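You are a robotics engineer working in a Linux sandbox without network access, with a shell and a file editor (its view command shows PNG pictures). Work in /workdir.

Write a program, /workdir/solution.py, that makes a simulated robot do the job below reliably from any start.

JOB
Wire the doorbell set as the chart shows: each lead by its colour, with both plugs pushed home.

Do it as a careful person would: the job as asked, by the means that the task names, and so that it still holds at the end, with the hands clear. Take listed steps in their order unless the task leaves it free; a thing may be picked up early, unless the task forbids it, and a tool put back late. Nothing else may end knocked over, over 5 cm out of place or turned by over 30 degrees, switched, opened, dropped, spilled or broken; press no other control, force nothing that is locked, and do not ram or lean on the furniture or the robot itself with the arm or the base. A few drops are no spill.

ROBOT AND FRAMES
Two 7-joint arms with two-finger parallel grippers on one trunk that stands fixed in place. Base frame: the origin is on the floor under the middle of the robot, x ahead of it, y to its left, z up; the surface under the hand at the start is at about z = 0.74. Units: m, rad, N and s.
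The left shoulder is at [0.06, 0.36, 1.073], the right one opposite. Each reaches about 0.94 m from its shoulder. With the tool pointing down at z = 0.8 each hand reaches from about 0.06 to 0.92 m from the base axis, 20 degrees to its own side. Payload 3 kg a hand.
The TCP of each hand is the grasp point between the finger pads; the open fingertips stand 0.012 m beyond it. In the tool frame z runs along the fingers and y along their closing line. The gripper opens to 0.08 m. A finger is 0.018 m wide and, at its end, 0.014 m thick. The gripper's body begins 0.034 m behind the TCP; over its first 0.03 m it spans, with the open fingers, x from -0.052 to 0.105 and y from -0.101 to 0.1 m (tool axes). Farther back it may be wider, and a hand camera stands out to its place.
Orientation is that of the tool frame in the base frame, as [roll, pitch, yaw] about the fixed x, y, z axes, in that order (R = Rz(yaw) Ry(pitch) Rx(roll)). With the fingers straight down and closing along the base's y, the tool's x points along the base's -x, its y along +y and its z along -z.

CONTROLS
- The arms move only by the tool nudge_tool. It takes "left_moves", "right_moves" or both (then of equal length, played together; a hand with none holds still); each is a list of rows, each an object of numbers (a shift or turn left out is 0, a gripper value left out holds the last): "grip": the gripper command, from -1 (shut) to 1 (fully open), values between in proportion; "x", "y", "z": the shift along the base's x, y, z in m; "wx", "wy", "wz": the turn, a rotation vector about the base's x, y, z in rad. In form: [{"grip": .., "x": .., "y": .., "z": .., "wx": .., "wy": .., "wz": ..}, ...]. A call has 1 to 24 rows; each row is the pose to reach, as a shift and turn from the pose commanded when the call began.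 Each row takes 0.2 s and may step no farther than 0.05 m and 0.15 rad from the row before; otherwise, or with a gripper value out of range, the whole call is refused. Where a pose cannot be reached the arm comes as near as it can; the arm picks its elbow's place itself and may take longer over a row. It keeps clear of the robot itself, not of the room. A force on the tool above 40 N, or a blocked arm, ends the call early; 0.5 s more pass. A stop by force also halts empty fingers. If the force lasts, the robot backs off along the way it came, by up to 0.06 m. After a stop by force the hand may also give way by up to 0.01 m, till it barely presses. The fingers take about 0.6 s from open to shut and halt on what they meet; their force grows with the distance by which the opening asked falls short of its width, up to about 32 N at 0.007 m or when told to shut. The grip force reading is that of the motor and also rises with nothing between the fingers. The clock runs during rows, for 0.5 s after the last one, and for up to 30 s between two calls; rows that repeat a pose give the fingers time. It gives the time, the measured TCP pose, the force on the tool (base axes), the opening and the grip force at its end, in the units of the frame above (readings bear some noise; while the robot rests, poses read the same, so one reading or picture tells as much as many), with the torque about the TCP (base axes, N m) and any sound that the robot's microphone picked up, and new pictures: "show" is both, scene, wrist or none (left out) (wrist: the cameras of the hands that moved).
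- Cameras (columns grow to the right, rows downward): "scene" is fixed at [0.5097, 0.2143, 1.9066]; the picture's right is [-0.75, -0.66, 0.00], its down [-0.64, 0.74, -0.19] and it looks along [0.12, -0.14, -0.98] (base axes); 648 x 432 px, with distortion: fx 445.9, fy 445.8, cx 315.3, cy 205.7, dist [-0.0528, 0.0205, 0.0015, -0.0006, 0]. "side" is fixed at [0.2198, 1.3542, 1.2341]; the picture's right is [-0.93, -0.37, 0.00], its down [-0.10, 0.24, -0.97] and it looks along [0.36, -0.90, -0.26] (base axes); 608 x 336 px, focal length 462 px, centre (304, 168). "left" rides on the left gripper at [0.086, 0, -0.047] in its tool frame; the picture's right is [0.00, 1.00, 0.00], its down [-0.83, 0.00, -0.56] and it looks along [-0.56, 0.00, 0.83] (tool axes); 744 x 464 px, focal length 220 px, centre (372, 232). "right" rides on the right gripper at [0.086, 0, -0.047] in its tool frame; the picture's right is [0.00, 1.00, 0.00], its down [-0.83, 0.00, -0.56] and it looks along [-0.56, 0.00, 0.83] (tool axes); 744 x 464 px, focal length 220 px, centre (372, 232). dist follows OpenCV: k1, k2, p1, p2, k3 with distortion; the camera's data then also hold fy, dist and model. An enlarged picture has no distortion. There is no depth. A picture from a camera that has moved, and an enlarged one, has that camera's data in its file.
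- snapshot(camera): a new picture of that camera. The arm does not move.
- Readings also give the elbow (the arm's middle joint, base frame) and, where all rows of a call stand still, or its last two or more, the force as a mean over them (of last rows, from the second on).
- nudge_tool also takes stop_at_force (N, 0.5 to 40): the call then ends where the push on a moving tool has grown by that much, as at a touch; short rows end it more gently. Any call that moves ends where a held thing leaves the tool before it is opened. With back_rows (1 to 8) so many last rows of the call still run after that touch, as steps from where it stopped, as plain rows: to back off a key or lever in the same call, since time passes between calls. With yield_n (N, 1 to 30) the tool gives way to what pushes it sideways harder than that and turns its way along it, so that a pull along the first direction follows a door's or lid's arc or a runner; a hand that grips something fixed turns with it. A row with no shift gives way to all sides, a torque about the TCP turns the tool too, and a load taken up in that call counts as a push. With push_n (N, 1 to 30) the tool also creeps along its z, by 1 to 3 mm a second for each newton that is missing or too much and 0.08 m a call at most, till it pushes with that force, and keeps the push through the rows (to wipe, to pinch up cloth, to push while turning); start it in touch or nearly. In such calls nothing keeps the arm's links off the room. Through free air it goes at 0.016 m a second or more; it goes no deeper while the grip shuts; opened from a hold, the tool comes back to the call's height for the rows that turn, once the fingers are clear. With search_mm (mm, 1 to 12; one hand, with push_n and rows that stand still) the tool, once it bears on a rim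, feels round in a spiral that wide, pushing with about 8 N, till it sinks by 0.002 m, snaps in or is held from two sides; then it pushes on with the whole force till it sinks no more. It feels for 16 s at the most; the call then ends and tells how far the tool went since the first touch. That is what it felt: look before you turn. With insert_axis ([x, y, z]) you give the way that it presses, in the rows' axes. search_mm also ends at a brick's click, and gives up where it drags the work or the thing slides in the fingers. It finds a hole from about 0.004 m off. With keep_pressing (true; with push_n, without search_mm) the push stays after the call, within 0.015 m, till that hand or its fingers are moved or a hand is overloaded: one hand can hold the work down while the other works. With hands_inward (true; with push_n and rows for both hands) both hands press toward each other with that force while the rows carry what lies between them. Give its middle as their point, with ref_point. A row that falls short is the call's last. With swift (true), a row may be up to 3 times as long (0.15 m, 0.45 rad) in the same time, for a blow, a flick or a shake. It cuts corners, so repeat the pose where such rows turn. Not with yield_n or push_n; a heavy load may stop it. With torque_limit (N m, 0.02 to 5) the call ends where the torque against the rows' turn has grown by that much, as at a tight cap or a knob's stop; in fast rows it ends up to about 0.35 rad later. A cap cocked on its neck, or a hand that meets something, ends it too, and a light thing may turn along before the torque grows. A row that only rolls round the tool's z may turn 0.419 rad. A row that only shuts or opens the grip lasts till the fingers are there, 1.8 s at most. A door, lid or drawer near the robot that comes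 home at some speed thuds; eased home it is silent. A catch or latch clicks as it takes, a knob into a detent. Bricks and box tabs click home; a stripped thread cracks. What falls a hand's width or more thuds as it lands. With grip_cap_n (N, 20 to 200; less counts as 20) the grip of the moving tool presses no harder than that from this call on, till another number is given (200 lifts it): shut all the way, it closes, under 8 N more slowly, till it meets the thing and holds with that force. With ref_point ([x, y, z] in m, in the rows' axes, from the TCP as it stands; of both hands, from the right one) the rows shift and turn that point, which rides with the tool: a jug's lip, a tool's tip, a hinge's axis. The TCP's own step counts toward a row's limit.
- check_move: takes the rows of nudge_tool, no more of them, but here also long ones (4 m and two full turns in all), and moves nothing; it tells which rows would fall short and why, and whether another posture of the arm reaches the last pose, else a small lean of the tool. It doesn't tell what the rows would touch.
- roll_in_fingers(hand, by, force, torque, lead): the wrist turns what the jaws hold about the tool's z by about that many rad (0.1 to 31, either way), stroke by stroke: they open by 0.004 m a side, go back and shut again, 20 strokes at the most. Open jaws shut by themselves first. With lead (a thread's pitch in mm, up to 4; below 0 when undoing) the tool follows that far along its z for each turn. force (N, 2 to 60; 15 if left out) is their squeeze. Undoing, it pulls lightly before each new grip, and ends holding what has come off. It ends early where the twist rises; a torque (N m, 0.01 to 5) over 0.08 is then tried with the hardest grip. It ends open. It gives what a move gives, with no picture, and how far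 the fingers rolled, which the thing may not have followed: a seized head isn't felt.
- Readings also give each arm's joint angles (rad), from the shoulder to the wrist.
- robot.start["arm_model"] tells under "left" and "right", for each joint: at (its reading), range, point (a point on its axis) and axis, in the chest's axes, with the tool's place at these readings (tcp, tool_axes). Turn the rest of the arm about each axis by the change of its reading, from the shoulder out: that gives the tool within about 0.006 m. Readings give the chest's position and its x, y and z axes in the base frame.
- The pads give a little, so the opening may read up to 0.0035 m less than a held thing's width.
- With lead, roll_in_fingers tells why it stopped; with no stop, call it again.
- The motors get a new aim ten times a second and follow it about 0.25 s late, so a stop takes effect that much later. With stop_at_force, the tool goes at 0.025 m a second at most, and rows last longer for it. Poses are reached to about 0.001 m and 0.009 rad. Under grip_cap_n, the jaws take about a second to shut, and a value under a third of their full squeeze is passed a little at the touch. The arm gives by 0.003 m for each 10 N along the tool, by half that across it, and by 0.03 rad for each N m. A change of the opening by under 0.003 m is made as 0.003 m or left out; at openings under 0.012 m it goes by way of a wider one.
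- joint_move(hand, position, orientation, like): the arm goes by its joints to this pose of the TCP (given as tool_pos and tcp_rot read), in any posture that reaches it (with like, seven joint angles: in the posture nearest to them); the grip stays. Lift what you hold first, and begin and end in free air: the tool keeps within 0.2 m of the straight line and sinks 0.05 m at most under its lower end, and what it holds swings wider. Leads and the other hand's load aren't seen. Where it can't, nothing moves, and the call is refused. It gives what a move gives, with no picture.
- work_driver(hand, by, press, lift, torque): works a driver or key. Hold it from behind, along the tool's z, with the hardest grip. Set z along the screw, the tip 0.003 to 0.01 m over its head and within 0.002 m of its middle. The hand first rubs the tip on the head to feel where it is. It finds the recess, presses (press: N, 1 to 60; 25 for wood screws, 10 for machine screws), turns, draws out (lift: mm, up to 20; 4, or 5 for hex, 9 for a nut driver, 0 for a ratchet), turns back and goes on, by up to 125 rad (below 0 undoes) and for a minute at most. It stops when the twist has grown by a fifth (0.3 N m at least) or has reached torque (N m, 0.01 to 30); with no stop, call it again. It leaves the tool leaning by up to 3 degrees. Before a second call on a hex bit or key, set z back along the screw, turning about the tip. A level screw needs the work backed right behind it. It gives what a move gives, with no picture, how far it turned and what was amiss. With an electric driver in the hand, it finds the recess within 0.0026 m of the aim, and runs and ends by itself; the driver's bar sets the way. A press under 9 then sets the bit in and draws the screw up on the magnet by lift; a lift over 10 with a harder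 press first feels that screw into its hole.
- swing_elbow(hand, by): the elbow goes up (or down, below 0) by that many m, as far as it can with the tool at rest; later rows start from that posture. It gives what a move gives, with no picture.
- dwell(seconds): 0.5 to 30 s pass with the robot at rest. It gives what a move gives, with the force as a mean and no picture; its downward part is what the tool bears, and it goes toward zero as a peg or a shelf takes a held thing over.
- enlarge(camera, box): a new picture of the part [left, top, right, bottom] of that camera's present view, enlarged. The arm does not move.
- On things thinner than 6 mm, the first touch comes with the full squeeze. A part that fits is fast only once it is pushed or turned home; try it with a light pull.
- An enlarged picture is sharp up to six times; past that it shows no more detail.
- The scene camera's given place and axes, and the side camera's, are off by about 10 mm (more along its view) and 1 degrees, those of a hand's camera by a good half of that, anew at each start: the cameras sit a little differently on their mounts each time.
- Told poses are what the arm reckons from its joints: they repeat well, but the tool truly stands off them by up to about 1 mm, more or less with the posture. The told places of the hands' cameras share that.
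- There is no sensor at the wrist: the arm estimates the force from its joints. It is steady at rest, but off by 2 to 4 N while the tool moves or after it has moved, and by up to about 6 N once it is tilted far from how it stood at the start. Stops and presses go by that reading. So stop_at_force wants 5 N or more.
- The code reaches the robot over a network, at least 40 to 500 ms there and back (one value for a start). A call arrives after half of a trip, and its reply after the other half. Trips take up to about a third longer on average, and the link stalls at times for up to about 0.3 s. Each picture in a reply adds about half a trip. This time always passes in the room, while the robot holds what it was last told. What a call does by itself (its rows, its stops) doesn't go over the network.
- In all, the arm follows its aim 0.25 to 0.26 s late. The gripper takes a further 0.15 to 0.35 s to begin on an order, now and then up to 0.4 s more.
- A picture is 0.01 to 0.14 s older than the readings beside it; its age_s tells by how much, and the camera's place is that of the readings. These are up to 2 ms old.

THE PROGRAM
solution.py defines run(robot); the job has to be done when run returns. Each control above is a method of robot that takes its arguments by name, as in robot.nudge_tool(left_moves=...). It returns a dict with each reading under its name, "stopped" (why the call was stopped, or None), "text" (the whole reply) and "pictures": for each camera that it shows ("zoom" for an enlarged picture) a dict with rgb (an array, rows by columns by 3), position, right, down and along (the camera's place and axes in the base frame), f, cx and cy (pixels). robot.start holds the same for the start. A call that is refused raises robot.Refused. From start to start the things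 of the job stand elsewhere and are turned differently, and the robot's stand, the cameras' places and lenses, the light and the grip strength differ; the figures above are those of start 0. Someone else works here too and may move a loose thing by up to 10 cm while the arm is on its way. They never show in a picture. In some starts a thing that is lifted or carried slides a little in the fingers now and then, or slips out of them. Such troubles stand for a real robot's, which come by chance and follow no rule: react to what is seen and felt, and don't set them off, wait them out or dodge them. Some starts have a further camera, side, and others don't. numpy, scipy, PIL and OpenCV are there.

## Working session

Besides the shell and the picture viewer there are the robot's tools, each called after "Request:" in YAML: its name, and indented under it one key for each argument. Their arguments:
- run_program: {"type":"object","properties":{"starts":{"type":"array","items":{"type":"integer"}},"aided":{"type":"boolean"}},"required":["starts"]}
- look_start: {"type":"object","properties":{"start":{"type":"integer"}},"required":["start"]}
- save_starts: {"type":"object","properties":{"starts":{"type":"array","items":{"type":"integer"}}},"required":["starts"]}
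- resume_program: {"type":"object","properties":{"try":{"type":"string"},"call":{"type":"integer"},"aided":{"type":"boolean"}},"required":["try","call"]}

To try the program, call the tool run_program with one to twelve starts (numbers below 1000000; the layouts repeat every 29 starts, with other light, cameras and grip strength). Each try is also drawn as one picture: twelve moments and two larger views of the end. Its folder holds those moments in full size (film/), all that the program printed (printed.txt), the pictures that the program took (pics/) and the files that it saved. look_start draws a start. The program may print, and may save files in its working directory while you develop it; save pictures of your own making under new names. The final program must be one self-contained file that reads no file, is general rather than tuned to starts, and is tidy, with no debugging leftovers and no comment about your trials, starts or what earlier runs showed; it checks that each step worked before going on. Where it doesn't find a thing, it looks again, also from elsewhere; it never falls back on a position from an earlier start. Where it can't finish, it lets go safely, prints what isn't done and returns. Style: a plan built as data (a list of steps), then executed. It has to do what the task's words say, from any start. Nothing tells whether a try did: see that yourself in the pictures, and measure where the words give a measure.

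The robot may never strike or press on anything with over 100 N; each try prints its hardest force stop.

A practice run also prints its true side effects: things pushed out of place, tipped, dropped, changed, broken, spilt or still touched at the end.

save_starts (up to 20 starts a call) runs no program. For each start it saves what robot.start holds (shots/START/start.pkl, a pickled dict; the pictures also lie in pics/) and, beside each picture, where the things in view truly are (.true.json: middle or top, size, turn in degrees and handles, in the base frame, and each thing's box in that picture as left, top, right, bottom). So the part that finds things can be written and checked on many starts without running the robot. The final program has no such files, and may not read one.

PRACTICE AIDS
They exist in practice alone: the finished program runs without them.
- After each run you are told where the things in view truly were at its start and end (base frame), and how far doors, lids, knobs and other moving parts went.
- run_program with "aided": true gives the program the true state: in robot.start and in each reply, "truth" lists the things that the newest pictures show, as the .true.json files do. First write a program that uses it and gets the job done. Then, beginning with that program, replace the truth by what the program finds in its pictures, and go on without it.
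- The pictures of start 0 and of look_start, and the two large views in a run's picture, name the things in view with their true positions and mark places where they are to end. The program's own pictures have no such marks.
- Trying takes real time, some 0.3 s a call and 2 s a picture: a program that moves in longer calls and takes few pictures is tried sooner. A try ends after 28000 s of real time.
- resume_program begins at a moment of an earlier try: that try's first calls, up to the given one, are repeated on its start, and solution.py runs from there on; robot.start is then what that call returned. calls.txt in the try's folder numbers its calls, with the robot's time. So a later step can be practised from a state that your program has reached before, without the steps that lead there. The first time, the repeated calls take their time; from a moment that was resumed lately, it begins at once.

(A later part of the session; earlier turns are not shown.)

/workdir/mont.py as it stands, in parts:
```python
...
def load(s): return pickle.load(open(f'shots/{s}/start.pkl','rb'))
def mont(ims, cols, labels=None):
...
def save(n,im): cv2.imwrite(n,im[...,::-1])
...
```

```bash
cd /workdir && cat src/e_plugs.py src/f_grasp.py
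```

```text
# ---------------------------------------------------------------- finding plugs

PLUG_RIM = [(0.0035 * np.sign([np.cos(corner), np.sin(corner)]) + 0.004 * np.array([np.cos(corner + turn), np.sin(corner + turn)]))
            for corner in np.pi * np.array([0.25, 0.75, 1.25, 1.75]) for turn in np.pi * np.linspace(-0.25, 0.25, 4)]
PLUG_BODY = np.array([(x, *point) for x in (-PLUG_HALF_LENGTH, PLUG_HALF_LENGTH) for point in PLUG_RIM])


def outline(view, colour, plug, reach):
    """Points on the outline of a plug's body, their outward steps of 1 m in pixels, and the colour across it."""
    pixels = view.project(placed(plug, PLUG_BODY))
    hull = cv2.convexHull(pixels.astype(np.float32), returnPoints=False).ravel()
    hull = np.append(hull, hull[0])
    edges = np.diff(pixels[hull], axis=0)
    lengths = np.linalg.norm(edges, axis=1) + 1e-9
    way = np.append(0, np.cumsum(lengths))
    stations = (np.arange(60) + 0.5) / 60 * way[-1]
    points = np.column_stack([np.interp(stations, way, column) for column in PLUG_BODY[hull].T])
    scale = view.focal / max((plug[:3] - view.origin) @ view.axes[:, 2], 0.02)
    outward = (edges[:, ::-1] * (1, -1) * scale / lengths[:, None])[np.searchsorted(way, stations) - 1]
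    across = view.project(placed(plug, points))[:, None] + outward[:, None] * np.linspace(-reach, reach, 21)[:, None]
    return points, outward, view.read(view.shares[colour], across, np.nan)


def likeness(views, colour, plug, reach=0.0025):
    """How well the views show a plug's body there, up to 1, and how much of its outline they show."""
    rises, fills = [], []
    for view in views:
        profiles = outline(view, colour, plug, reach)[2]
        rises.append(profiles[:, 0] - profiles[:, -1])
        fills.append(view.sample(view.shares[colour], placed(plug, block((-0.01, 0, 0.01), (-0.003, 0.003), 0)), np.nan))
    rises, fills = (values[np.isfinite(values)] for values in (np.concatenate(rises), np.concatenate(fills)))
    return (rises.sum() / max(len(rises), 45)) * (fills.mean() if len(fills) else 0.0), len(rises) / 60


def fit_plug(views, colour, guess, slack):
    """The pose near `guess` whose outline fits the views; `slack` tells how far each figure may be off."""
    plug, steps = np.array(guess, float), np.array([1e-4, 1e-4, 1e-4, 1e-2, 1e-2, 1e-2])[:len(guess)]
    for reach in (0.006, 0.005, 0.004, 0.003, 0.002, 0.002, 0.002):
        rows, errors = [np.diag(1 / slack)], [(guess - plug) / slack]
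        for view in views:
            points, outward, profiles = outline(view, colour, plug, reach)
            good = (profiles[:, 0] > 0.6) & (profiles[:, -1] < 0.4) & np.isfinite(profiles.sum(1))
            error = (profiles[good].mean(1) - 0.5) * 2 * reach
            pixels = [view.project(placed(plug + step, points[good])) for step in (0, *np.diag(steps))]
            slope = np.sum((np.array(pixels[1:]) - pixels[0]) * outward[good], 2).T / steps / np.sum(outward[0] ** 2)
            weight = 1 / (0.001 + 2 / np.linalg.norm(outward[0])) / np.hypot(1, 4 * error / reach)
            rows.append(slope * weight[:, None])
            errors.append(error * weight)
        plug += np.linalg.lstsq(np.vstack(rows), np.concatenate(errors), rcond=None)[0]
    return plug


def measure_plug(views, colour, guess, slack):
    """As `fit_plug`, but allowing for the roll of the square body, which makes it look larger."""
    fits = [fit_plug(views, colour, np.append(guess, roll), np.append(slack, 0.5)) for roll in (0, 0.4, 0.8, -0.4)]
    return max(fits, key=lambda plug: likeness(views, colour, plug, 0.0006)[0])[:5]


def tail(views, colour, plug):
    """How much the views show of a strain relief and a cable behind the plug."""
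    sleeve = placed(plug, block((-0.018, -0.020, -0.022), (-0.002, 0, 0.002), 0))
    cable = placed(plug, grid((-0.028, -0.031, -0.034), np.linspace(-0.004, 0.004, 7), -0.001))
    total = 0.0
    for view in views:
        share = view.shares[colour]
        total += np.nan_to_num(view.sample(share, sleeve, np.nan), nan=0.5).mean()
        total += np.nan_to_num(view.sample(share, cable, np.nan), nan=0.5).max(1).mean()
    return total


def turned_round(plug):
    return np.array([*plug[:3], wrapped(plug[3] + np.pi), -plug[4]])


def lying_plugs(bench, views, colour, area=None):
    """The plugs of a colour that lie on the table, or on the given area of it, the clearest first."""
    pitch = 0.0015
    plane = bench.plane(pitch, PLUG_HALF_WIDTH, area)
    slack = np.array([0.03, 0.03, 0.003, 1.0, 0.1])
    found = []
    for view in views:
        steep = np.linalg.norm(plane[..., :2] - view.origin[:2], axis=-1) < 2.2 * (view.origin[2] - bench.table_z)
        thickness = ndimage.distance_transform_edt((view.sample(view.shares[colour], plane) > 0.5) & steep) * pitch
        cores = ndimage.uniform_filter(thickness, 7)
        for spot in plane[(cores == ndimage.maximum_filter(cores, 11)) & (thickness > 0.0045) & (thickness < 0.02)]:
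            if any(np.linalg.norm(spot - plug[:3]) < 0.012 and score > 0.78 for score, plug in found):
                continue
            guesses = [np.array([*spot, yaw, 0]) for yaw in np.arange(0, np.pi, np.pi / 12)]
            plug = max(guesses, key=lambda guess: likeness([view], colour, guess)[0])
            guesses = [np.append(placed(plug, (x, 0, 0)), plug[3:]) for x in np.linspace(-0.009, 0.009, 7)]
            plug = max(guesses, key=lambda guess: likeness([view], colour, guess)[0])
            plug = fit_plug(views, colour, fit_plug([view], colour, plug, slack), slack)
            score = likeness(views, colour, plug)[0]
            lead = (tail(views, colour, plug) - tail(views, colour, turned_round(plug))) / len(views)
            if score + min(abs(lead), 0.3) > 0.7:
                found.append((score, plug if lead > 0 else turned_round(plug)))
    plugs = []
    for _, plug in sorted(found, key=lambda entry: -entry[0]):
        if all(np.linalg.norm(plug[:3] - other[:3]) > 0.012 for other in plugs):
            plugs.append(plug)
    return plugs


class Layout:
    """Where the leads lie on the table, as a set of views shows them."""

    PITCH = 0.002

    def __init__(self, bench, views):
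        self.plane = bench.plane(self.PITCH, 0.003)
        distance = np.array([np.linalg.norm(self.plane - view.origin, axis=-1) for view in views])
        self.masks = {}
        for colour in COLOURS:
            shares = np.array([view.sample(view.shares[colour], self.plane, np.nan) for view in views])
            mask = np.choose(np.argmin(distance + np.isnan(shares), axis=0), shares) > 0.4
            parts, _ = ndimage.label(mask, np.ones((3, 3)))
            self.masks[colour] = mask & (np.bincount(parts.ravel())[parts] > 15)

    def points(self, colour):
        if not self.masks[colour].any():
            raise Failure(f"the {colour} lead is not to be seen")
        return self.plane[self.masks[colour]]

    def pose(self, point, yaw):
        return np.array([*point[:2], self.plane[0, 0, 2] - 0.003 + PLUG_HALF_WIDTH, yaw, 0])

    def distance_from(self, colours):
        """A function that gives the distance of places from the leads of these colours."""
        distance = ndimage.distance_transform_edt(~np.any([self.masks[colour] for colour in colours], axis=0))

        def at(points):
            cells = (points - self.plane[0, 0])[:, :2].T / self.PITCH
            return ndimage.map_coordinates(distance, cells, order=0, mode="nearest") * self.PITCH
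        return at

    def ways(self, colour, starts):
        """For each start, the way from there to each point of a lead, along the lead; short gaps are bridged."""
        tree = cKDTree(self.points(colour))
        links = tree.sparse_distance_matrix(tree, 0.025, output_type="coo_matrix")
        links.data += 6 * np.maximum(links.data - 0.01, 0)
        distances, nearest = tree.query(np.array(starts)[:, :3])
        return dijkstra(links, indices=nearest) + distances[:, None]

    def thickest(self, colour):
        """The place where a lead looks thickest, as it does at a plug."""
        thickness = ndimage.distance_transform_edt(self.masks[colour])[self.masks[colour]]
        return self.pose(self.points(colour)[np.argmax(thickness)], 0)

    def far_end(self, colour, start):
        """A pose for the place where a lead is last seen when followed from `start`."""
        points, way = self.points(colour), self.ways(colour, [start])[0]
        way[np.isinf(way)] = 0
        end = points[np.argmax(way)]
        heading = end - points[way > way.max() - 0.04].mean(0)
        return self.pose(end, np.arctan2(heading[1], heading[0]))

    def handles(self, colour, ends):
        """Places where a cable runs by itself: a pose along the cable, and the ways to there from the ends."""
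        points, ways = self.points(colour), self.ways(colour, ends)
        tree = cKDTree(points)
        for index in np.unique(np.round(points[:, :2] / 0.012), axis=0, return_index=True)[1]:
            near = points[tree.query_ball_point(points[index], 0.014), :2]
            spread, directions = np.linalg.eigh(np.cov(near.T) if len(near) > 5 else np.eye(2))
            if spread[0] < 0.003 ** 2 and spread[1] > 0.006 ** 2 and ways[:, index].min() > 0.045:
                yield self.pose(near.mean(0), np.arctan2(directions[1, 1], directions[0, 1])), ways[:, index]


# ---------------------------------------------------------------- planning grasps

#        the width held, the opening beforehand, the least and most gap of a good hold, the tips' height
WAYS = {"sides": (0.015, 0.030, 0.0115, 0.0165, 0.0043),
        "ends": (0.030, 0.045, 0.0100, 0.0400, 0.0100),
        "cable": (0.006, 0.028, 0.0012, 0.0045, 0.0003)}
FOLDED_LEAD = block(np.linspace(-FOLDED_LENGTH, 0.025, 16), (-0.025, 0.025), 0)


class Grasp:
    """A way to hold a lying thing: `place` and `turn` are those of the fingertips in the thing's frame."""

    def __init__(self, hand, way, place, turn, tilt, cost=0.0):
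        self.hand, self.way, self.place, self.turn, self.tilt, self.cost = hand, way, place, turn, tilt, cost
        self.width, self.opening, self.least_gap, self.most_gap, self.tip_height = WAYS[way]

    def pose_at(self, thing):
        """The hand's pose when it holds the thing in this way."""
        pose = np.array([0, 0, 0, thing[3] + self.turn, self.tilt + thing[4] * np.cos(self.turn)])
        lowest = 0.012 * np.cos(self.tilt) + (0.004 if self.way == "ends" else 0.009) * abs(np.sin(self.tilt))
        corner = np.sign(self.tilt) * 0.012 * max(abs(self.tilt) - 0.25, 0)
        pose[:3] = placed(thing, (*self.place, self.tip_height + lowest - PLUG_HALF_WIDTH))
        pose[:2] -= (axes_of(pose) @ (-corner, 0, -0.008))[:2]
        return pose

    def footprints(self, thing):
        """Points under the open fingertips and on their way as they close."""
        across = np.linspace(self.width / 2 + 0.005, self.opening / 2 + 0.014, 5)
        return placed(self.pose_at(thing), block((-0.009, -0.003, 0.003, 0.009), np.append(across, -across), -0.012))


def plug_grasps(hand):
    """The grasps that serve to lay a plug elsewhere."""
    for turn, tilt, along in itertools.product((0, np.pi), (0.2, 0.0, -0.2, 0.35), (0, -0.008, 0.008)):
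        yield Grasp(hand, "sides", (along, 0), turn, tilt, abs(tilt - 0.1) + 40 * abs(along))
    for side, skew, tilt in itertools.product((-1, 1), (0, -0.2, 0.2, -0.4, 0.4), (0.0, 0.15, 0.3, 0.45)):
        yield Grasp(hand, "ends", (0, 0), side * np.pi / 2 + skew, tilt, 1 + 2 * tilt + 4 * abs(skew))


def cable_grasps(hand, thing, handle, cost):
    """The grasps that take a thing by its cable, at a handle."""
    place = (handle - thing)[:2] @ axes_of(thing)[:2, :2]
    for turn, tilt in itertools.product((0, np.pi), (0.0, 0.2, 0.35)):
        yield Grasp(hand, "cable", place, handle[3] + turn - thing[3], tilt, cost + 3 * tilt)


def crowding(points, plugs, room):
    """How deep the points come into the room around the plugs, in m."""
    depth = 0.0
    for plug in plugs:
        local = np.abs((points - plug[:3]) @ axes_of(plug))
        depth += max(0.0, room - np.linalg.norm(np.maximum(local - (0.022, 0.0075, 0.0075), 0), axis=1).min())
    return depth


def cheapest(options):
    return min(options, key=lambda option: option[0], default=(np.inf, None, None, None))


class Planner:
    """Chooses grasps and places for one lead.

    `plugs` are all plugs that the hand must keep off, and `misses` are the grasps that were tried
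    in vain, each with the hand's pose.
    """

    def __init__(self, rig, bench, layout, colour, plugs, misses):
        self.rig, self.bench, self.layout, self.colour, self.plugs, self.misses = rig, bench, layout, colour, plugs, misses
        self.room = layout.distance_from([other for other in COLOURS if other != colour])
        self.room_from_all = layout.distance_from(COLOURS)

    def reaches(self, grasp, thing, height=0.0):
        return self.rig.within_reach(grasp.hand, moved(grasp.pose_at(thing), z=height)) is not None

    def hindrance(self, grasp, thing):
        """The cost of having the hand at the thing; infinite where it cannot be there."""
        if not self.reaches(grasp, thing):
            return np.inf
        points = placed(grasp.pose_at(thing), hand_points(grasp.opening))
        room = self.bench.clearance(points)
        if room < 0.005:
            return np.inf
        prints = grasp.footprints(thing)
        cost = 100 * max(0.0, 0.012 - room) + 2500 * crowding(np.vstack([points, prints]), self.plugs, 0.003)
        if grasp.way == "cable":
            return cost + 40 * np.mean(self.room_from_all(prints) < 0.001) + 10 * np.mean(self.room(prints) < 0.005)
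        covered = self.room(placed(thing, block(np.linspace(-0.015, 0.025, 9), 0, 0))).min() < 0.005
        return cost + 3 * np.mean(self.room(prints) < 0.002) + 5 * covered

    def effort(self, grasp, thing):
        pose = grasp.pose_at(thing)
        again = sum(1 + 2 * (missed.hand == grasp.hand and abs(wrapped(tried[3] - pose[3])) < 0.5)
                    for missed, tried in self.misses if missed.way == grasp.way and np.linalg.norm((tried - pose)[:2]) < 0.03)
        return grasp.cost + again + self.hindrance(grasp, thing)

    def winding(self, grasp, thing, goal):
        """The cost of the wrist's turn between two places."""
        start, end = (self.rig.within_reach(grasp.hand, grasp.pose_at(place)) for place in (thing, goal))
        return np.inf if start is None or end is None else 4.0 * (abs(end[3] - start[3]) > 3.3)

    # ---- the whole lead

    def berths(self, wanted):
        """Places for the folded lead near the wanted one, each with its cost."""
        for x, y, yaw in block((-0.02, 0, 0.02), (-0.03, 0, 0.03), (-0.15, 0, 0.15)):
            berth = moved(wanted, x, y, yaw=yaw)
            yield self.berth_cost(berth) + 20 * np.hypot(x, y) + 2 * abs(yaw), berth

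    def halfway_berths(self, hand):
        """Places for the folded lead from which the other hand can take it on, each with its cost."""
        grasp = Grasp(next(other for other in SIDES if other != hand), "cable", (0, 0), 0, 0)
        for x, y, yaw in block(self.bench.face_x - np.arange(0.14, 0.27, 0.03), np.arange(-0.2, 0.21, 0.05), np.arange(-6, 7) * 0.3):
            fold = self.layout.pose((x, y), yaw)
            if all(self.reaches(grasp, moved(fold, x=0.03, y=-0.03 * SIDES[grasp.hand], yaw=-yaw), z) for z in (0, 0.3)):
                berth = np.append(placed(fold, (FOLDED_LENGTH, 0, 0)), fold[3:])
                yield 6 + self.berth_cost(berth), berth

    def berth_cost(self, berth):
        points = placed(berth, FOLDED_LEAD)
        if not (self.bench.on_table(berth, 0.06) and self.bench.on_table(points[:2].mean(0), 0.015)
                and self.bench.clearance(points) > 0.02):
            return np.inf
        nearness = np.maximum(1 - self.room(points) / 0.035, 0)
        return 4 * nearness.mean() + 2 * nearness[:4].max() + 2 * nearness[-6:].max()

    def haul(self, ends, wanted):
        """How to lift the lead near its middle and lay it in the wanted berth, or halfway there.

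        Returns the cost, the grasp, the handle, and the handle's goal with the berth.
        """
        handles = []
        for handle, ways in self.layout.handles(self.colour, ends):
            depth = np.minimum(ways, LEAD_LENGTH - ways)[np.isfinite(ways)]
            handles.append((40 * (LEAD_LENGTH / 2 - (depth.min() if len(depth) else 0)), handle))
        middle = self.layout.points(self.colour).mean(0)
        options = []
        for hand in SIDES:
            grasps = sorted(((self.effort(grasp, handle), grasp, handle) for cost, handle in handles
                             for grasp in cable_grasps(hand, handle, handle, cost)), key=lambda entry: entry[0])
            fold = self.layout.pose(placed(wanted, (-FOLDED_LENGTH, 0, 0)), 0)
            direct = all(self.reaches(Grasp(hand, "cable", (0, 0), 0, 0), moved(place, yaw=-place[3])) for place in (wanted, fold))
            berths = sorted(self.berths(wanted) if direct else self.halfway_berths(hand), key=lambda entry: entry[0])
            for effort, grasp, handle in grasps[:12]:
                side = np.sign((middle - handle[:3]) @ axes_of(handle)[:, 1])
                for cost, berth in berths:
                    if effort + cost >= cheapest(options)[0]:
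                        break
                    goal = np.append(placed(berth, (-FOLDED_LENGTH, 0, 0)), (berth[3] - side * np.pi / 2, 0))
                    if self.reaches(grasp, np.append(berth[:3], goal[3:]), 0.3):
                        options.append((effort + cost + self.hindrance(grasp, goal) + self.winding(grasp, handle, goal) / 4,
                                        grasp, handle, (goal, berth)))
        return cheapest(options)

    # ---- one plug

    def spots(self, plug, socket, anchor):
        """Places to lay the plug, each with a cost: free, well before the boxes, and reached by pulling the lead."""
        bench, trail = self.bench, placed(plug, (-0.12, 0, 0))
        for x, y, turn in block(bench.face_x - np.arange(0.11, 0.22, 0.02), bench.middle_y + np.arange(-0.45, 0.46, 0.025),
                                np.linspace(-1.2, 1.2, 7)):
            spot = self.layout.pose((x, y), plug[3] + turn)
            rear, pull, shift = placed(spot, (-0.04, 0, 0)), spot[:2] - trail[:2], np.linalg.norm((spot - plug)[:2])
            if bench.on_table(rear, 0.04) and (anchor is None or np.linalg.norm(rear - anchor[:3]) < 0.36):
                around = placed(spot, block((-0.04, -0.02, 0, 0.02), (-0.018, 0, 0.018), 0))
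                yield (200 * np.maximum(0.02 - self.room(around), 0).mean() + 100 * crowding(around, self.plugs, 0.035)
                       + 2 * shift + 30 * max(0.0, 0.035 - shift) + 2 * abs(y - bench.sockets[socket, 1])
                       + 15 * max(0.0, 0.13 - np.linalg.norm(pull)) + abs(wrapped(spot[3] - np.arctan2(pull[1], pull[0])))
                       + 0.4 * abs(turn)), spot

    def bring(self, plug, socket, anchor, seen):
        """How to get a plug to its socket; `anchor` is the lead's seated plug, if any.

        Returns the cost, the grasp, the plug, and the spot to lay it on first, if it needs one.
        """
        seat = self.bench.seat(socket)
        fitting = [Grasp(hand, "sides", (along, 0), 0, 0.33 if self.bench.has_top(socket) else 0.25, 100 * abs(along + 0.005))
                   for hand in SIDES for along in (-0.005, -0.009)]
        fitting = [grasp for grasp in fitting if self.reaches(grasp, seat)]
        best = cheapest((self.effort(grasp, plug) + self.winding(grasp, plug, seat)
                         + abs(plug[1] - self.rig.shoulder[grasp.hand][1]), grasp, plug, None) for grasp in fitting if seen)
        if best[0] < 4:
            return best
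        grasps = [grasp for hand in SIDES for grasp in plug_grasps(hand) if seen]
        for handle, ways in self.layout.handles(self.colour, [plug] if anchor is None else [plug, anchor]):
            if ways[0] < min(0.2, 1.001 * ways[-1]):
                grasps += [grasp for hand in SIDES for grasp in cable_grasps(hand, plug, handle, 1.5 + 15 * ways[0])]
        shifts = sorted(((self.effort(grasp, plug), grasp) for grasp in grasps), key=lambda entry: entry[0])
        for cost, spot in sorted(self.spots(plug, socket, anchor), key=lambda entry: entry[0]):
            if not shifts or 2 + cost + shifts[0][0] >= best[0]:
                break
            for swing, weight in ((0, 3), (-0.5, 1), (0.5, 1)):
                swung = moved(spot, x=0.005, yaw=swing)
                cost += weight * min(1.5, *(self.hindrance(grasp, swung) + self.winding(grasp, swung, seat) for grasp in fitting[::2]))
            for effort, grasp in shifts[:60]:
                if 2 + cost + effort >= best[0]:
                    break
                slack = 0.36 - np.linalg.norm(grasp.place)
                if anchor is None or np.linalg.norm((grasp.pose_at(spot) - anchor)[:2]) < slack + 0.04:
                    total = 2 + cost + effort + self.hindrance(grasp, spot) + self.winding(grasp, plug, spot)
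                    best = cheapest([best, (total, grasp, plug, spot)])
        return best
```

```bash
cd /workdir && cat src/g_job.py src/dev_rec.py src/x_try.py
```

```text
# ---------------------------------------------------------------- handling the leads

class Job:
    """What is known of the leads, and the things that the hands do with them."""

    def __init__(self, rig, bench):
        self.rig, self.bench = rig, bench
        self.seated = {}
        self.loose = {}
        self.layout = None
        self.surveyed = None
        self.misses = []
        self.attempt = None

    # ---- looking

    def survey(self):
        """Look at the whole table with both hands and note the loose plugs, unless nothing has been done since."""
        rig, bench = self.rig, self.bench
        if self.surveyed is rig.reply:
            return
        stations = [{hand: np.array([bench.face_x - 0.082, bench.middle_y + side * y, bench.table_z + 0.2, 0, -0.3])
                     for hand, side in SIDES.items()} for y in (0.2, 0.5)]
        for hand, side in SIDES.items():
            if side * (rig.pose(hand)[1] - bench.middle_y) < 0.19:
                rig.move({hand: [stations[0][hand]]})
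        views = rig.look_from(stations[0], opening=OPENING)
        for hand in SIDES:
            if not rig.is_at(hand, stations[0][hand], 4):
                rig.unwind(hand, moved(stations[1][hand], x=-0.15, z=0.12))
                raise Failure(f"the {hand} arm had to be unwound")
        views += rig.look_from(stations[1])
        if self.layout is None:
            bench.measure_table(views)
        self.layout = Layout(bench, [bench.paint(view) for view in views])
        self.loose = {colour: self.loose_in(views, colour) for colour in COLOURS}
        self.surveyed = rig.reply

    def loose_in(self, views, colour, area=None):
        seats = self.seats(colour)
        if len(seats) == 2:
            return []
        plugs = [plug for plug in lying_plugs(self.bench, views, colour, area)
                 if all(np.linalg.norm((plug - seat)[:2]) > 0.015 for seat in seats)]
        return plugs[:2 - len(seats)]

    def seats(self, colour):
        return [self.bench.seat(socket) for socket, held in self.seated.items() if held == colour]

    def planner(self, colour, plug=None):
        plugs = [*itertools.chain(*self.loose.values()), *map(self.bench.seat, self.seated)]
        return Planner(self.rig, self.bench, self.layout, colour, [other for other in plugs if other is not plug], self.misses)

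    def glance(self, grasp, colour, plug):
        """Look at the plug from high above it and a little to one side; returns the view and the plug as it shows."""
        aside = axes_of(plug)[:, 1]
        aside = 0.06 * aside * np.sign(aside @ (self.rig.shoulder[grasp.hand] - plug[:3]))
        self.hover(grasp, moved(plug, *aside), 0.12, min(grasp.tilt, 0))
        view = self.bench.paint(self.rig.close_up(grasp.hand, plug[:3], 2.5))
        near = self.loose_in([view], colour, plug[:2] + [[-0.045], [0.045]])
        if not near:
            raise Failure(f"the {colour} plug does not show where it was")
        return view, min(near, key=lambda seen: np.linalg.norm((seen - plug)[:2]))

    def measure(self, grasp, colour, plug, view):
        """Come down over the plug and measure it from there and from the first view."""
        self.hover(grasp, plug, 0.05, 0.25 if grasp.tilt >= 0 else 0.1)
        views = [view, self.bench.paint(self.rig.close_up(grasp.hand, plug[:3], 2.5))]
        plug = measure_plug(views, colour, plug, np.array([0.01, 0.01, 0.006, 0.5, 0.2]))
        dev('close', plug, [round(float(likeness([view], colour, plug)[0]), 2) for view in views])
        if min(likeness([view], colour, plug)[0] for view in views) < 0.4:
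            raise Failure(f"the {colour} plug was not seen clearly")
        flat = self.layout.pose(plug, plug[3])
        if plug[2] < flat[2] + 0.002 and abs(plug[4]) < 0.11:
            plug = measure_plug(views, colour, flat, np.array([0.01, 0.01, 1e-5, 0.5, 1e-4]))
        return plug

    # ---- grasping

    def reachable(self, hand, pose):
        pose = self.rig.within_reach(hand, pose)
        if pose is None:
            raise Failure(f"the {hand} hand cannot reach there")
        return pose

    def stand_aside(self, hand):
        bench, side = self.bench, SIDES[hand]
        pose = np.array([bench.face_x - 0.3, side * min(0.55, 0.6 + side * bench.middle_y), bench.table_z + 0.31, 0, 0])
        if not self.rig.is_at(hand, pose, 10):
            self.rig.move({hand: [pose]})

    def hover(self, grasp, thing, height, pitch):
        """Bring the other hand out of the way, and the hand over its grasp."""
        self.stand_aside(next(other for other in SIDES if other != grasp.hand))
        pose = self.reachable(grasp.hand, grasp.pose_at(thing))
        path = self.bench.above_boxes([moved(pose, z=height, pitch=pitch - pose[4])])
        if self.rig.move({grasp.hand: path}, opening=grasp.opening):
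            raise Failure(f"the {grasp.hand} hand was stopped on its way")

    def take_hold(self, grasp, thing):
        rig, hand = self.rig, grasp.hand
        pose = self.reachable(hand, grasp.pose_at(thing))
        rig.go(hand, moved(pose, z=0.024))
        stopped = rig.move({hand: [moved(pose, z=0.005 if grasp.way == "cable" else 0)]}, step=0.005, stop_at_force=9)
        if grasp.way == "cable" and not stopped:
            rig.move({hand: [pose]}, step=0.0013, stop_at_force=5)
        short = rig.pose(hand)[2] - pose[2]
        if short > 0.004:
            raise Failure(f"the fingers met something on their way down {short:.4f}")
        if short > 0.0015:
            grasp.tip_height += short
        rig.nudge(**{hand + "_moves": [{"grip": -1}]})
        dev('shut', bool(stopped), round(short, 4), rig.gap(hand), rig.reply[hand + '_gripper_force'], rig.reply[hand + '_wrist_force'])
        self.check_hold(grasp)

    def check_hold(self, grasp):
        if not grasp.least_gap < self.rig.gap(grasp.hand) < grasp.most_gap:
            raise Failure(f"the lead is not squarely between the fingers {self.rig.gap(grasp.hand)}")

    def carry(self, grasp, path, step=0.018):
        stopped = self.rig.move({grasp.hand: path}, step=step)
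        dev('carried', stopped, self.rig.gap(grasp.hand), self.rig.reply[grasp.hand + '_wrist_force'], self.rig.sounds)
        self.check_hold(grasp)
        if stopped:
            raise Failure(f"the lead is caught ({stopped})")

    def lift_over(self, grasp, goal, height):
        """Lift the plug, take it round clear of the boxes, and bring it to a height above its goal."""
        bench, start, end = self.bench, self.rig.pose(grasp.hand), self.reachable(grasp.hand, grasp.pose_at(goal))
        level = bench.table_z + min(0.14, 0.07 + 0.5 * np.linalg.norm((end - start)[:2]))
        path = bench.above_boxes([moved(start, z=level - start[2]), moved(end, z=min(level, bench.table_z + 0.1) - end[2])])
        self.carry(grasp, [*path, moved(end, z=height)])

    def set_down(self, grasp, goal):
        end = self.reachable(grasp.hand, grasp.pose_at(goal))
        self.rig.move({grasp.hand: [moved(end, z=0.003 if grasp.way == "cable" else 0.0005)]}, step=0.004, stop_at_force=6)
        self.let_go(grasp.hand)

    def let_go(self, hand):
        """Open the fingers and rise straight up."""
        rig = self.rig
        if rig.reply[hand + "_gripper_force"] > 5:
            rig.open_to(hand, max(0.024, rig.gap(hand) + 0.015))
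        pose, level = rig.pose(hand), self.bench.table_z + 0.14
        if pose[2] < level - 0.01:
            rig.move({hand: [moved(pose, z=level - pose[2])]}, step=0.02)

    def give_up_hold(self, hand):
        """Put down whatever the hand has lifted, well before the boxes, and let go."""
        rig, bench = self.rig, self.bench
        pose = rig.pose(hand)
        if rig.reply[hand + "_gripper_force"] > 5 and rig.gap(hand) > 0.001 and pose[2] > bench.table_z + 0.034:
            pose[0] = min(pose[0], bench.face_x - 0.14)
            rig.move({hand: [pose, moved(pose, z=bench.table_z + 0.022 - pose[2])]}, step=0.005, stop_at_force=10)
        self.let_go(hand)

    def persist(self, done, act, tries):
        """Survey the table and act until the survey shows that it is done; a failed act is cleared up after."""
        self.misses.clear()
        for _ in range(tries):
            self.attempt = None
            try:
                self.survey()
                if done():
                    return True
                act()
            except Failure as failure:
                dev('FAIL', failure)
                self.misses += [self.attempt] if self.attempt else []
                self.surveyed = None
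                for hand in SIDES:
                    self.give_up_hold(hand)
        self.survey()
        return done()

    # ---- laying a lead out

    def lies_in(self, colour, berth):
        plugs = self.loose[colour]
        if len(plugs) == 2: dev('lies', colour, [(np.append((plug[:3] - berth[:3]) @ axes_of(berth), wrapped(plug[3] - berth[3]))[[0, 1, 3]]) for plug in plugs])
        return (len(plugs) == 2 and np.linalg.norm((plugs[0] - plugs[1])[:2]) > 0.03
                and all(np.linalg.norm((plug - berth)[:2]) < 0.085 and abs(wrapped(plug[3] - berth[3])) < 0.7 for plug in plugs))

    def haul(self, colour, wanted):
        """Lift the lead by its middle until it hangs free, and lay it down plugs first."""
        bench, layout = self.bench, self.layout
        cost, grasp, handle, goals = self.planner(colour).haul(self.loose[colour] or [layout.thickest(colour)], wanted)
        if np.isinf(cost):
            raise Failure(f"no hand can get at the {colour} lead")
        goal, berth = goals
        dev(f'# haul {colour} t={self.rig.reply["time_s"]:.0f}', handle[[0,1,3]], f'{cost:.1f}', grasp.hand, grasp.tilt, berth[[0,1,3]])
        self.attempt = grasp, grasp.pose_at(handle)
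        self.hover(grasp, handle, 0.12, grasp.tilt)
        self.take_hold(grasp, handle)
        start, end = self.rig.pose(grasp.hand), self.reachable(grasp.hand, grasp.pose_at(goal))
        above = np.append(start[:2] + 1.2 * (layout.points(colour).mean(0) - handle[:3])[:2], start[2:])
        above[0] = np.clip(above[0], bench.table[0, 0] + 0.08, bench.face_x - 0.06)
        landing, height = np.append(berth[:2], end[2:]), FOLDED_LENGTH + 0.1
        self.carry(grasp, [moved(start, z=0.09), moved(above, z=0.7 * height), moved(above, z=height), moved(landing, z=height)], 0.025)
        self.carry(grasp, [moved(landing, z=FOLDED_LENGTH + 0.015), moved(end, z=0.015)])
        self.set_down(grasp, goal)

    def lay_out(self, colour, berth):
        """Lay a lead folded in a berth, which is the pose of the middle between its plugs."""
        return self.persist(lambda: self.lies_in(colour, berth), lambda: self.haul(colour, berth), 4)

    # ---- plugging a lead in

    def push_home(self, grasp, socket):
        """Push the held plug into the socket until it snaps in, feeling for the hole if need be."""
        rig, hand = self.rig, grasp.hand
        home = self.reachable(hand, grasp.pose_at(self.bench.seat(socket)))
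        rig.sounds.clear()
        rig.move({hand: [moved(home, x=-0.025)]}, step=0.005, stop_at_force=12)
        rig.close_up(hand, self.bench.seat(socket)[:3] - (0.025, 0, 0), 4)
        stopped = rig.move({hand: [moved(home, x=0.011)]}, step=0.003, stop_at_force=24)
        dev('push', bool(stopped), rig.sounds, ((rig.pose(hand) - home) * 1e3).round(1), rig.reply[hand + '_wrist_force'])
        if not any("snap" in sound for sound in rig.sounds):
            rig.nudge(**{hand + "_moves": [{}] * 10}, push_n=20, search_mm=5, insert_axis=[1, 0, 0])
            dev('search', rig.sounds, (rig.pose(hand) - home) * 1e3, rig.reply[hand + '_wrist_force'], rig.reply['stopped'])
        if not any("snap" in sound for sound in rig.sounds):
            raise Failure("the plug did not snap in")
        rig.sounds.clear()

    def ends(self, colour, sockets):
        """The lead's loose ends by the socket that each is to go to, so that the lead gets no kink."""
        bench, plugs = self.bench, list(self.loose[colour])
        free = [socket for socket in sorted(sockets) if socket not in self.seated]
        known = plugs + self.seats(colour)
        while len(plugs) < len(free):
            plugs.append(self.layout.far_end(colour, known[-1] if known else self.layout.thickest(colour)))
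            known.append(plugs[-1])
        heading = sum(axes_of(plug)[:, 0] for plug in plugs)
        left = np.cross((0, 0, 1), heading) if np.linalg.norm(heading) > 1 else np.array([0, 1, 0])
        return dict(zip(free, sorted(plugs, key=lambda plug: plug[:3] @ left)))

    def advance(self, colour, sockets):
        """Take one loose plug of the lead to its socket, or to a better place to take it from."""
        anchor, options = next(iter(self.seats(colour)), None), []
        for socket, plug in self.ends(colour, sockets).items():
            planner = self.planner(colour, plug)
            cost, grasp, _, spot = planner.bring(plug, socket, anchor, any(plug is seen for seen in self.loose[colour]))
            options.append((cost + 10 * abs(self.bench.sockets[socket, 1] - plug[1]), grasp, spot, plug, socket, planner))
        cost, grasp, spot, plug, socket, planner = cheapest(options)
        if np.isinf(cost):
            raise Failure(f"no hand can get at the {colour} plug")
        dev(f'# {colour} {socket} t={self.rig.reply["time_s"]:.0f}', plug[[0,1,3]], f'{cost:.1f}', grasp.hand, grasp.way, np.round(grasp.place, 3), round(grasp.turn, 1), grasp.tilt, None if spot is None else spot[[0,1,3]])
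        self.attempt = grasp, grasp.pose_at(plug)
        if grasp.way == "cable":
            self.hover(grasp, plug, 0.12, grasp.tilt)
        else:
            view, plug = self.glance(grasp, colour, plug)
            if np.isinf(planner.hindrance(grasp, plug)):
                raise Failure(f"the {colour} plug lies otherwise than it seemed")
            plug = self.measure(grasp, colour, plug, view)
        self.take_hold(grasp, plug)
        if spot is None:
            self.lift_over(grasp, moved(self.bench.seat(socket), x=-0.03), 0.02)
            self.push_home(grasp, socket)
            self.seated[socket] = colour
            self.let_go(grasp.hand)
        else:
            self.lift_over(grasp, spot, 0.018)
            self.set_down(grasp, spot)

    def wire(self, colour, sockets):
        """Put both plugs of a lead into its sockets."""
        return self.persist(lambda: len(self.seats(colour)) == 2, lambda: self.advance(colour, sockets), 12)


def make_plan(bench, wiring):
    """The steps of the job, each a method of Job and its arguments.

    No finished lead may come to lie over a loose one. So the leads that have to wait go to the ends
    of the table first, and each lead is laid out beside the finished ones just before its turn.
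    """
    def berth(x, y, yaw):
        return np.array([bench.face_x + x, y, bench.table_z + PLUG_HALF_WIDTH, yaw, 0])

    last, *others = sorted(wiring, key=lambda colour: sum(wiring[colour]))
    plan = [("lay_out", colour, berth(x, bench.middle_y + 0.40, -np.pi / 2)) for colour, x in zip(others[1:], (-0.21, -0.09))]
    plan += [("lay_out", last, berth(-0.13, bench.sockets[min(wiring[last]), 1], 1.05))]
    for colour in others:
        plan += [("lay_out", colour, berth(-0.13, bench.sockets[max(wiring[colour]), 1], -1.05)),
                 ("wire", colour, wiring[colour])]
    return plan + [("wire", last, wiring[last])]



class _Rec:
    def __init__(s, robot):
        import pickle
        s._r = robot; s.start = robot.start; s.Refused = robot.Refused; s.log = [('start', {}, s._strip(robot.start))]
    @staticmethod
    def _strip(rep):
        rep = dict(rep)
        rep['pictures'] = {c: {k: v for k, v in p.items() if k != 'rgb'} for c, p in rep.get('pictures', {}).items()}
        return rep
    def __getattr__(s, name):
        def call(**kw):
            rep = getattr(s._r, name)(**kw)
            s.log.append((name, kw, s._strip(rep)))
            return rep
        return call
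    def save(s):
        import pickle
        pickle.dump(s.log, open('log.pkl', 'wb'))
_LOG=[]
def dev(*a):
    _LOG.append(f'[{len(_REC.log)-1}] '+' '.join(str(x) for x in a))

def run(robot):
    import pickle, traceback
    global _REC
    np.set_printoptions(precision=3, suppress=True, linewidth=200)
    _REC=rec=_Rec(robot)
    try:
        rig=Rig(rec)
        S,views=find_sockets(rig)
        pickle.dump((S,rig.fix),open('cal.pkl','wb'))
        job=Job(rig,Bench(S))
        wiring={'blue':(5,1),'green':(4,7),'red':(3,0),'white':(2,6)}
        for name,*args in make_plan(job.bench,wiring):
            try:
                if not getattr(job,name)(*args): dev('GAVE UP',name,args[0])
            except Failure as f: dev('GAVE UP',f)
        print(len(job.seated),'seated')
    except Exception:
        dev(traceback.format_exc())
    finally:
        rec.save(); open('dev.txt','w').write('\n'.join(_LOG)+'\n')
```

```bash
cd /workdir && ls runs | awk -F_ '{print $1}' | uniq -c && cat t22.py t23.py sv.py rp.py res.py; cat src/x_collect.py
```

```text
      1 003
      1 004
      1 005
      1 006
      8 007
      8 008
      2 009
     12 010
from sv import *
import glob,time
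np.set_printoptions(precision=3, suppress=True, linewidth=200)
G=src('a_head','b_robot','c_sockets','d_bench','e_plugs','f_grasp','g_job'); G['dev']=print; globals().update(G)
wiring={'blue':(5,1),'green':(4,7),'red':(3,0),'white':(2,6)}
for d in sorted(glob.glob('runs/010_*'),key=lambda s:int(s.split('start')[1])):
    log=load_run(d); c=[i for i,(n,k,r) in enumerate(log) if i>6 and len(r['pictures'])==2][0]
    rig,S,out=views_at(d,[c]); rig.__class__=Rig; vs=out[c]
    for v in vs: v.__class__=View
    B=Bench(S); J=Job(rig,B); B.measure_table(vs); J.layout=Layout(B,[B.paint(v) for v in vs]); J.loose={k:J.loose_in(vs,k) for k in COLOURS}
    print(d,(B.table-[B.face_x,B.middle_y]).ravel(),[round(J.layout.ways(k,J.loose[k])[0][cKDTree(J.layout.points(k)).query(J.loose[k][1][:3])[1]],2) for k in COLOURS if len(J.loose[k])==2])
    for name,col,b in make_plan(B,wiring)[:4]:
        t=time.time(); cost,g,h,go=J.planner(col).haul(J.loose[col],b)
        if g is None: print('  ',col,'none'); continue
        o=[B.face_x,B.middle_y,0]
        print('  ',col,round(cost,1),g.hand,round(g.cost,1),g.tilt,h[[0,1,3]]-o,go[1][[0,1,3]]-o,round(time.time()-t,1))
exec(open('t22.py').read().split('for d in')[0])
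ims=[]
for s,col in ((0,'green'),(23,'blue'),(20,'white'),(8,'white')):
    d=f'runs/010_start{s}'
    log=load_run(d); c=[i for i,(n,k,r) in enumerate(log) if i>6 and len(r['pictures'])==2][0]
    rig,S,out=views_at(d,[c]); rig.__class__=Rig; vs=out[c]
    for v in vs: v.__class__=View
    B=Bench(S); J=Job(rig,B); B.measure_table(vs); J.layout=Layout(B,[B.paint(v) for v in vs]); J.loose={k:J.loose_in(vs,k) for k in COLOURS}
    L=J.layout; im=np.zeros(L.plane.shape,'u1')+60
    for k,rgb in zip(COLOURS,((255,0,0),(0,200,0),(60,60,255),(255,255,255))): im[L.masks[k]]=rgb
    im=cv2.resize(im,None,fx=2,fy=2,interpolation=cv2.INTER_NEAREST)
    P=J.planner(col)
    for h,w in L.handles(col,J.loose[col]):
        e=min(P.effort(g,h) for hand in SIDES for g in cable_grasps(hand,h,h,0))
        p=((h[:2]-L.plane[0,0,:2])/0.001).astype(int); cv2.circle(im,(int(p[1]),int(p[0])),2,(255,0,255) if np.isinf(e) else (255,255,0) if e>3 else (0,255,255),-1)
    ims.append(im[:360][::-1,::-1].copy())
save('view/a.png',mont(ims,1,list('abcd')))
"""sv.py run call... : show the pictures of given calls (surveys as top-down composite)"""
from ld import *
from mont import *
import sys
G=src('a_head','b_robot','c_sockets','d_bench','e_plugs'); globals().update(G)
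def views_at(d,calls):
    log=load_run(d); r=Replay(d); rig=Rig(r); S,rig.fix=pickle.load(open(d+'/cal.pkl','rb')); out={}
    for i,(n,k,rep) in enumerate(log):
        if n not in('enlarge','snapshot','check_move'): rig.reply=rep
        if i in calls and rep['pictures']:
            out[i]=[rig.view(k['camera'] if c=='zoom' else c,p) for c,p in fill(rep)['pictures'].items() if c in('left','right','zoom')]
    return rig,S,out
def top(vs,S,res=0.0013):
    X=S[:,0].mean();Y=S[:,1].mean()
    P=grid(np.arange(X+0.1,X-0.33,-res),np.arange(Y+0.48,Y-0.48,-res),0.747)
    a={v.hand:v.sample(v.rgb,P) for v in vs}
    return np.where((P[...,1:2]>Y),a['left'],a['right']).astype('u1')
if __name__=='__main__':
    d=sys.argv[1]; 
    if sys.argv[2]=='all':
        log=load_run(d); calls=[i for i,(n,k,r) in enumerate(log) if i>6 and len(r['pictures'])==2]
    else: calls=[int(a) for a in sys.argv[2:]]
    rig,S,out=views_at(d,calls); ims=[];labs=[]
    for i,vs in out.items():
        im=top(vs,S) if len(vs)==2 else vs[0].rgb.astype('u1')[::-1,::-1]
        if len(calls)>8: im=cv2.resize(im,None,fx=0.67,fy=0.67,interpolation=cv2.INTER_AREA)
        ims.append(im); labs.append(i)
    save('view/a.png',mont(ims,3 if len(calls)>8 else 2,labs))
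"""offline replay helpers"""
import pickle, glob, os, re, json, numpy as np, cv2
def load_run(d):
    log=pickle.load(open(d+'/log.pkl','rb'))
    files=sorted(glob.glob(d+'/pics/*.png'))
    byc={}
    for f in files:
        c=re.match(r'\d+_(.*)\.png',os.path.basename(f)).group(1)
        byc.setdefault(c,[]).append(f)
    for n,k,r in log:
        for c,p in r['pictures'].items():
            p['file']=byc[c].pop(0)
    return log
def fill(r):
    r=dict(r); r['pictures']={c:dict(p,rgb=cv2.imread(p['file'])[...,::-1].copy()) for c,p in r['pictures'].items()}
    return r
class Refused(Exception): pass
class End(Exception): pass
class Replay:
    """plays back a log; calls are assumed to come in the same order"""
    Refused=Refused
    def __init__(s,d):
        s.log=load_run(d); s.i=1; s.start=fill(s.log[0][2])
    def __getattr__(s,name):
        def call(**kw):
            if s.i>=len(s.log): raise End()
            n,k,r=s.log[s.i]; s.i+=1
            assert n==name,(n,name,s.i)
            return fill(r)
        return call
def src(*names):
    g={}
    for n in names: exec(compile(open('src/'+n+'.py').read(),'src/'+n+'.py','exec'),g)
    return g
"""res.py prefix : truth summary is only in the tool reply; this prints dev failures"""
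import sys,glob,re
for d in sorted(glob.glob(f'runs/{sys.argv[1]}_*'),key=lambda s:int(s.split('start')[1])):
    L=open(d+'/dev.txt').read().splitlines()
    print(d,sum('# ' in l for l in L),'tries')
    for l in L:
        if re.search('FAIL|GAVE|Trace|Error|search|pop',l): print('   ',l[:170])

def run(robot):
    import pickle
    np.set_printoptions(precision=4, suppress=True, linewidth=200)
    rec=_Rec(robot)
    try:
        rig=Rig(rec)
        S,views=find_sockets(rig)
        print(S.T); print(rig.fix)
        X=S[:,0].mean(); Y=S[:,1].mean()
        pickle.dump((S,rig.fix),open('cal.pkl','wb'))
        rig.look_from({h:(X-0.13,Y+s*0.2,0.97,0,0.85) for h,s in SIDES.items()})
        rig.close_up('left',(X+0.22,Y,0.87),2.0)
        rig.look_from({h:(X-0.082,Y+s*0.22,0.94,0,-0.3) for h,s in SIDES.items()})
        truth=[t for t in rig.reply['truth'] if 'plug' in t['name']]
        for hand,cols in (('left',('white','blue')),('right',('red','green'))):
            o='right' if hand=='left' else 'left'; s=SIDES[hand]
            rig.move({o:[(0.42,Y-s*0.42,1.05,0,0)]})
            for c in cols:
                P=np.array(min([t['centre'] for t in truth if t['name']==c+' plug'],key=lambda p:p[0]))
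                yaw=-s*1.3
                rig.move({hand:[(P[0],P[1]-s*0.04,0.89,yaw,0.0)]})
                rig.close_up(hand,P,2.5)
                rig.move({hand:[(P[0],P[1],0.86,yaw,0.33)]})
                rig.close_up(hand,P,2.5)
            rig.move({hand:[(P[0],P[1],0.95,yaw,0.33)]})
    finally:
        rec.save()
```

```bash
cd /workdir && cat ld.py mont.py && ls shots/0 shots/0/pics && python3 -c "
import json;d=json.load(open('shots/0/pics/'+sorted(__import__('os').listdir('shots/0/pics'))[2]));print(str(d)[:1500])"
```

```text
from rp import *
def views_of(d,G):
    r=Replay(d); rig=G['Rig'](r)
    S,rig.fix=pickle.load(open(d+'/cal.pkl','rb'))
    out=[]; hand=None
    for i,(n,k,rep) in enumerate(r.log[1:],1):
        if n!='enlarge': rig.reply=rep
        if not rep['pictures']: continue
        f=fill(rep)
        for c,p in f['pictures'].items():
            if c in('left','right','zoom'):
                v=rig.view(k['camera'] if c=='zoom' else c,p); v.kind=c; v.call=i; v.file=p['file']; out.append(v)
    truth={}
    for n,k,rep in r.log:
        for t in rep.get('truth',[]) or []:
            if 'plug' in t['name']:
                L=truth.setdefault(t['name'].split()[0],[])
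                if all(np.linalg.norm(np.array(t['centre'])-c)>0.005 for c in L): L.append(np.array(t['centre']))
    return rig,S,out,truth
import sys, cv2, numpy as np, pickle
def load(s): return pickle.load(open(f'shots/{s}/start.pkl','rb'))
def mont(ims, cols, labels=None):
    h=max(i.shape[0] for i in ims); w=max(i.shape[1] for i in ims)
    rows=(len(ims)+cols-1)//cols
    out=np.zeros((rows*h,cols*w,3),np.uint8)
    for k,i in enumerate(ims):
        i=i.copy()
        if labels: cv2.putText(i,str(labels[k]),(5,22),0,0.8,(255,0,255),2)
        out[k//cols*h:k//cols*h+i.shape[0],k%cols*w:k%cols*w+i.shape[1]]=i
    return out
def save(n,im): cv2.imwrite(n,im[...,::-1])
if __name__=='__main__':
    for a in range(0,30,9):
        ss=list(range(a,min(a+9,40)))
        save(f'view/scene{a}.png',mont([load(s)['pictures']['scene']['rgb'] for s in ss],3,ss))
shots/0:
pics
start.pkl

shots/0/pics:
000_left.json
000_left.png
000_left.true.json
000_right.json
000_right.png
000_right.true.json
000_scene.json
000_scene.png
000_scene.true.json
000_side.json
000_side.png
000_side.true.json
{'time_s': 0.0, 'things': [{'name': 'green lead', 'centre': [0.745, -0.171, 0.767], 'corners': [[0.769, -0.266, 0.801], [0.729, -0.041, 0.747], [0.687, -0.069, 0.747], [0.744, -0.273, 0.767]], 'top_z': 0.816, 'box': [129, 212, 254, 273]}, {'name': 'green plug', 'centre': [0.675, -0.05, 0.747], 'size': [0.015, 0.015, 0.05], 'yaw': 40.0, 'tilt': 90, 'foot_top_z': [0.74, 0.755], 'box': [232, 198, 251, 213]}, {'name': 'green plug', 'centre': [0.717, -0.022, 0.747], 'size': [0.015, 0.015, 0.05], 'yaw': 39.0, 'tilt': 90, 'foot_top_z': [0.74, 0.755], 'box': [253, 217, 272, 231]}, {'name': 'white lead', 'centre': [0.639, 0.138, 0.743], 'corners': [[0.679, 0.246, 0.742], [0.655, 0.254, 0.742], [0.575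, 0.015, 0.747], [0.615, 0.022, 0.747]], 'top_z': 0.747, 'box': [263, 150, 405, 214]}, {'name': 'white plug', 'centre': [0.568, -0.006, 0.747], 'size': [0.015, 0.015, 0.05], 'yaw': 154.0, 'tilt': 90, 'foot_top_z': [0.74, 0.755], 'box': [231, 138, 263, 154]}, {'name': 'white plug', 'centre': [0.603, 0.003, 0.747], 'size': [0.015, 0.015, 0.05], 'yaw': 137.0, 'tilt': 90, 'foot_top_z': [0.74, 0.755], 'box': [244, 159, 274, 177]}, {'name': 'blue lead', 'centre': [0.775, 0.352, 0.744], 'corners': [[0.906, 0.539, 0.748], [0.906, 0.539, 0.748], [0.75, 0.125, 0.748], [0.75, 0.125, 0.748]], 'top_z': 0.748, 'box': [339, 218, 510, 291]}, {'name': 'blue plug', 'centre': [0.92, 0.557, 0.748], 'size': [0.015, 0.015, 0.05], 'yaw': -37.0, 'tilt': 90, 'foot_top_z': [0.739, 0.756], 'box': [508, 288, 522, 300
```

```bash
cd /workdir && cat > t24.py <<'E'
from mont import *
import json
ims=[]
for s in range(29):
    st=load(s); p=st['pictures']['scene']
    T=json.load(open(f'shots/{s}/pics/000_scene.true.json'))['things']
    if s==0: print(sorted(set(t['name'] for t in T)))
    bx=[t for t in T if 'lead' not in t['name'] and 'plug' not in t['name'] and 'chart' not in t['name'] and 'centre' in t and 0.75<t['centre'][2]<0.83]
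    X=min(t['centre'][0] for t in bx)-0.038; Y=np.median([t['centre'][1] for t in bx])
    res=0.0022
    xs,ys=np.meshgrid(np.arange(X+0.22,X-0.32,-res),np.arange(Y+0.62,Y-0.62,-res),indexing='ij')
    P=np.stack([xs,ys,0*xs+0.745],-1)-p['position']
    R=np.column_stack([p['right'],p['down'],p['along']]); L=P@R
    uv=(L[...,:2]/L[...,2:]*p['f']+[p['cx'],p['cy']]).astype('f4')
    ims.append(cv2.remap(p['rgb'],uv,None,cv2.INTER_CUBIC))
save('view/a.png',mont(ims[:15],3,range(15))); save('view/b.png',mont(ims[15:],3,range(15,29)))
E
python3 t24.py
```

```text
['blue lead', 'blue plug', 'green lead', 'green plug', 'red lead', 'red plug', 'white lead', 'white plug']Traceback (most recent call last):
  File "/workdir/t24.py", line 9, in <module>
    X=min(t['centre'][0] for t in bx)-0.038; Y=np.median([t['centre'][1] for t in bx])
      ~~~^^^^^^^^^^^^^^^^^^^^^^^^^^^^
ValueError: min() iterable argument is empty
```

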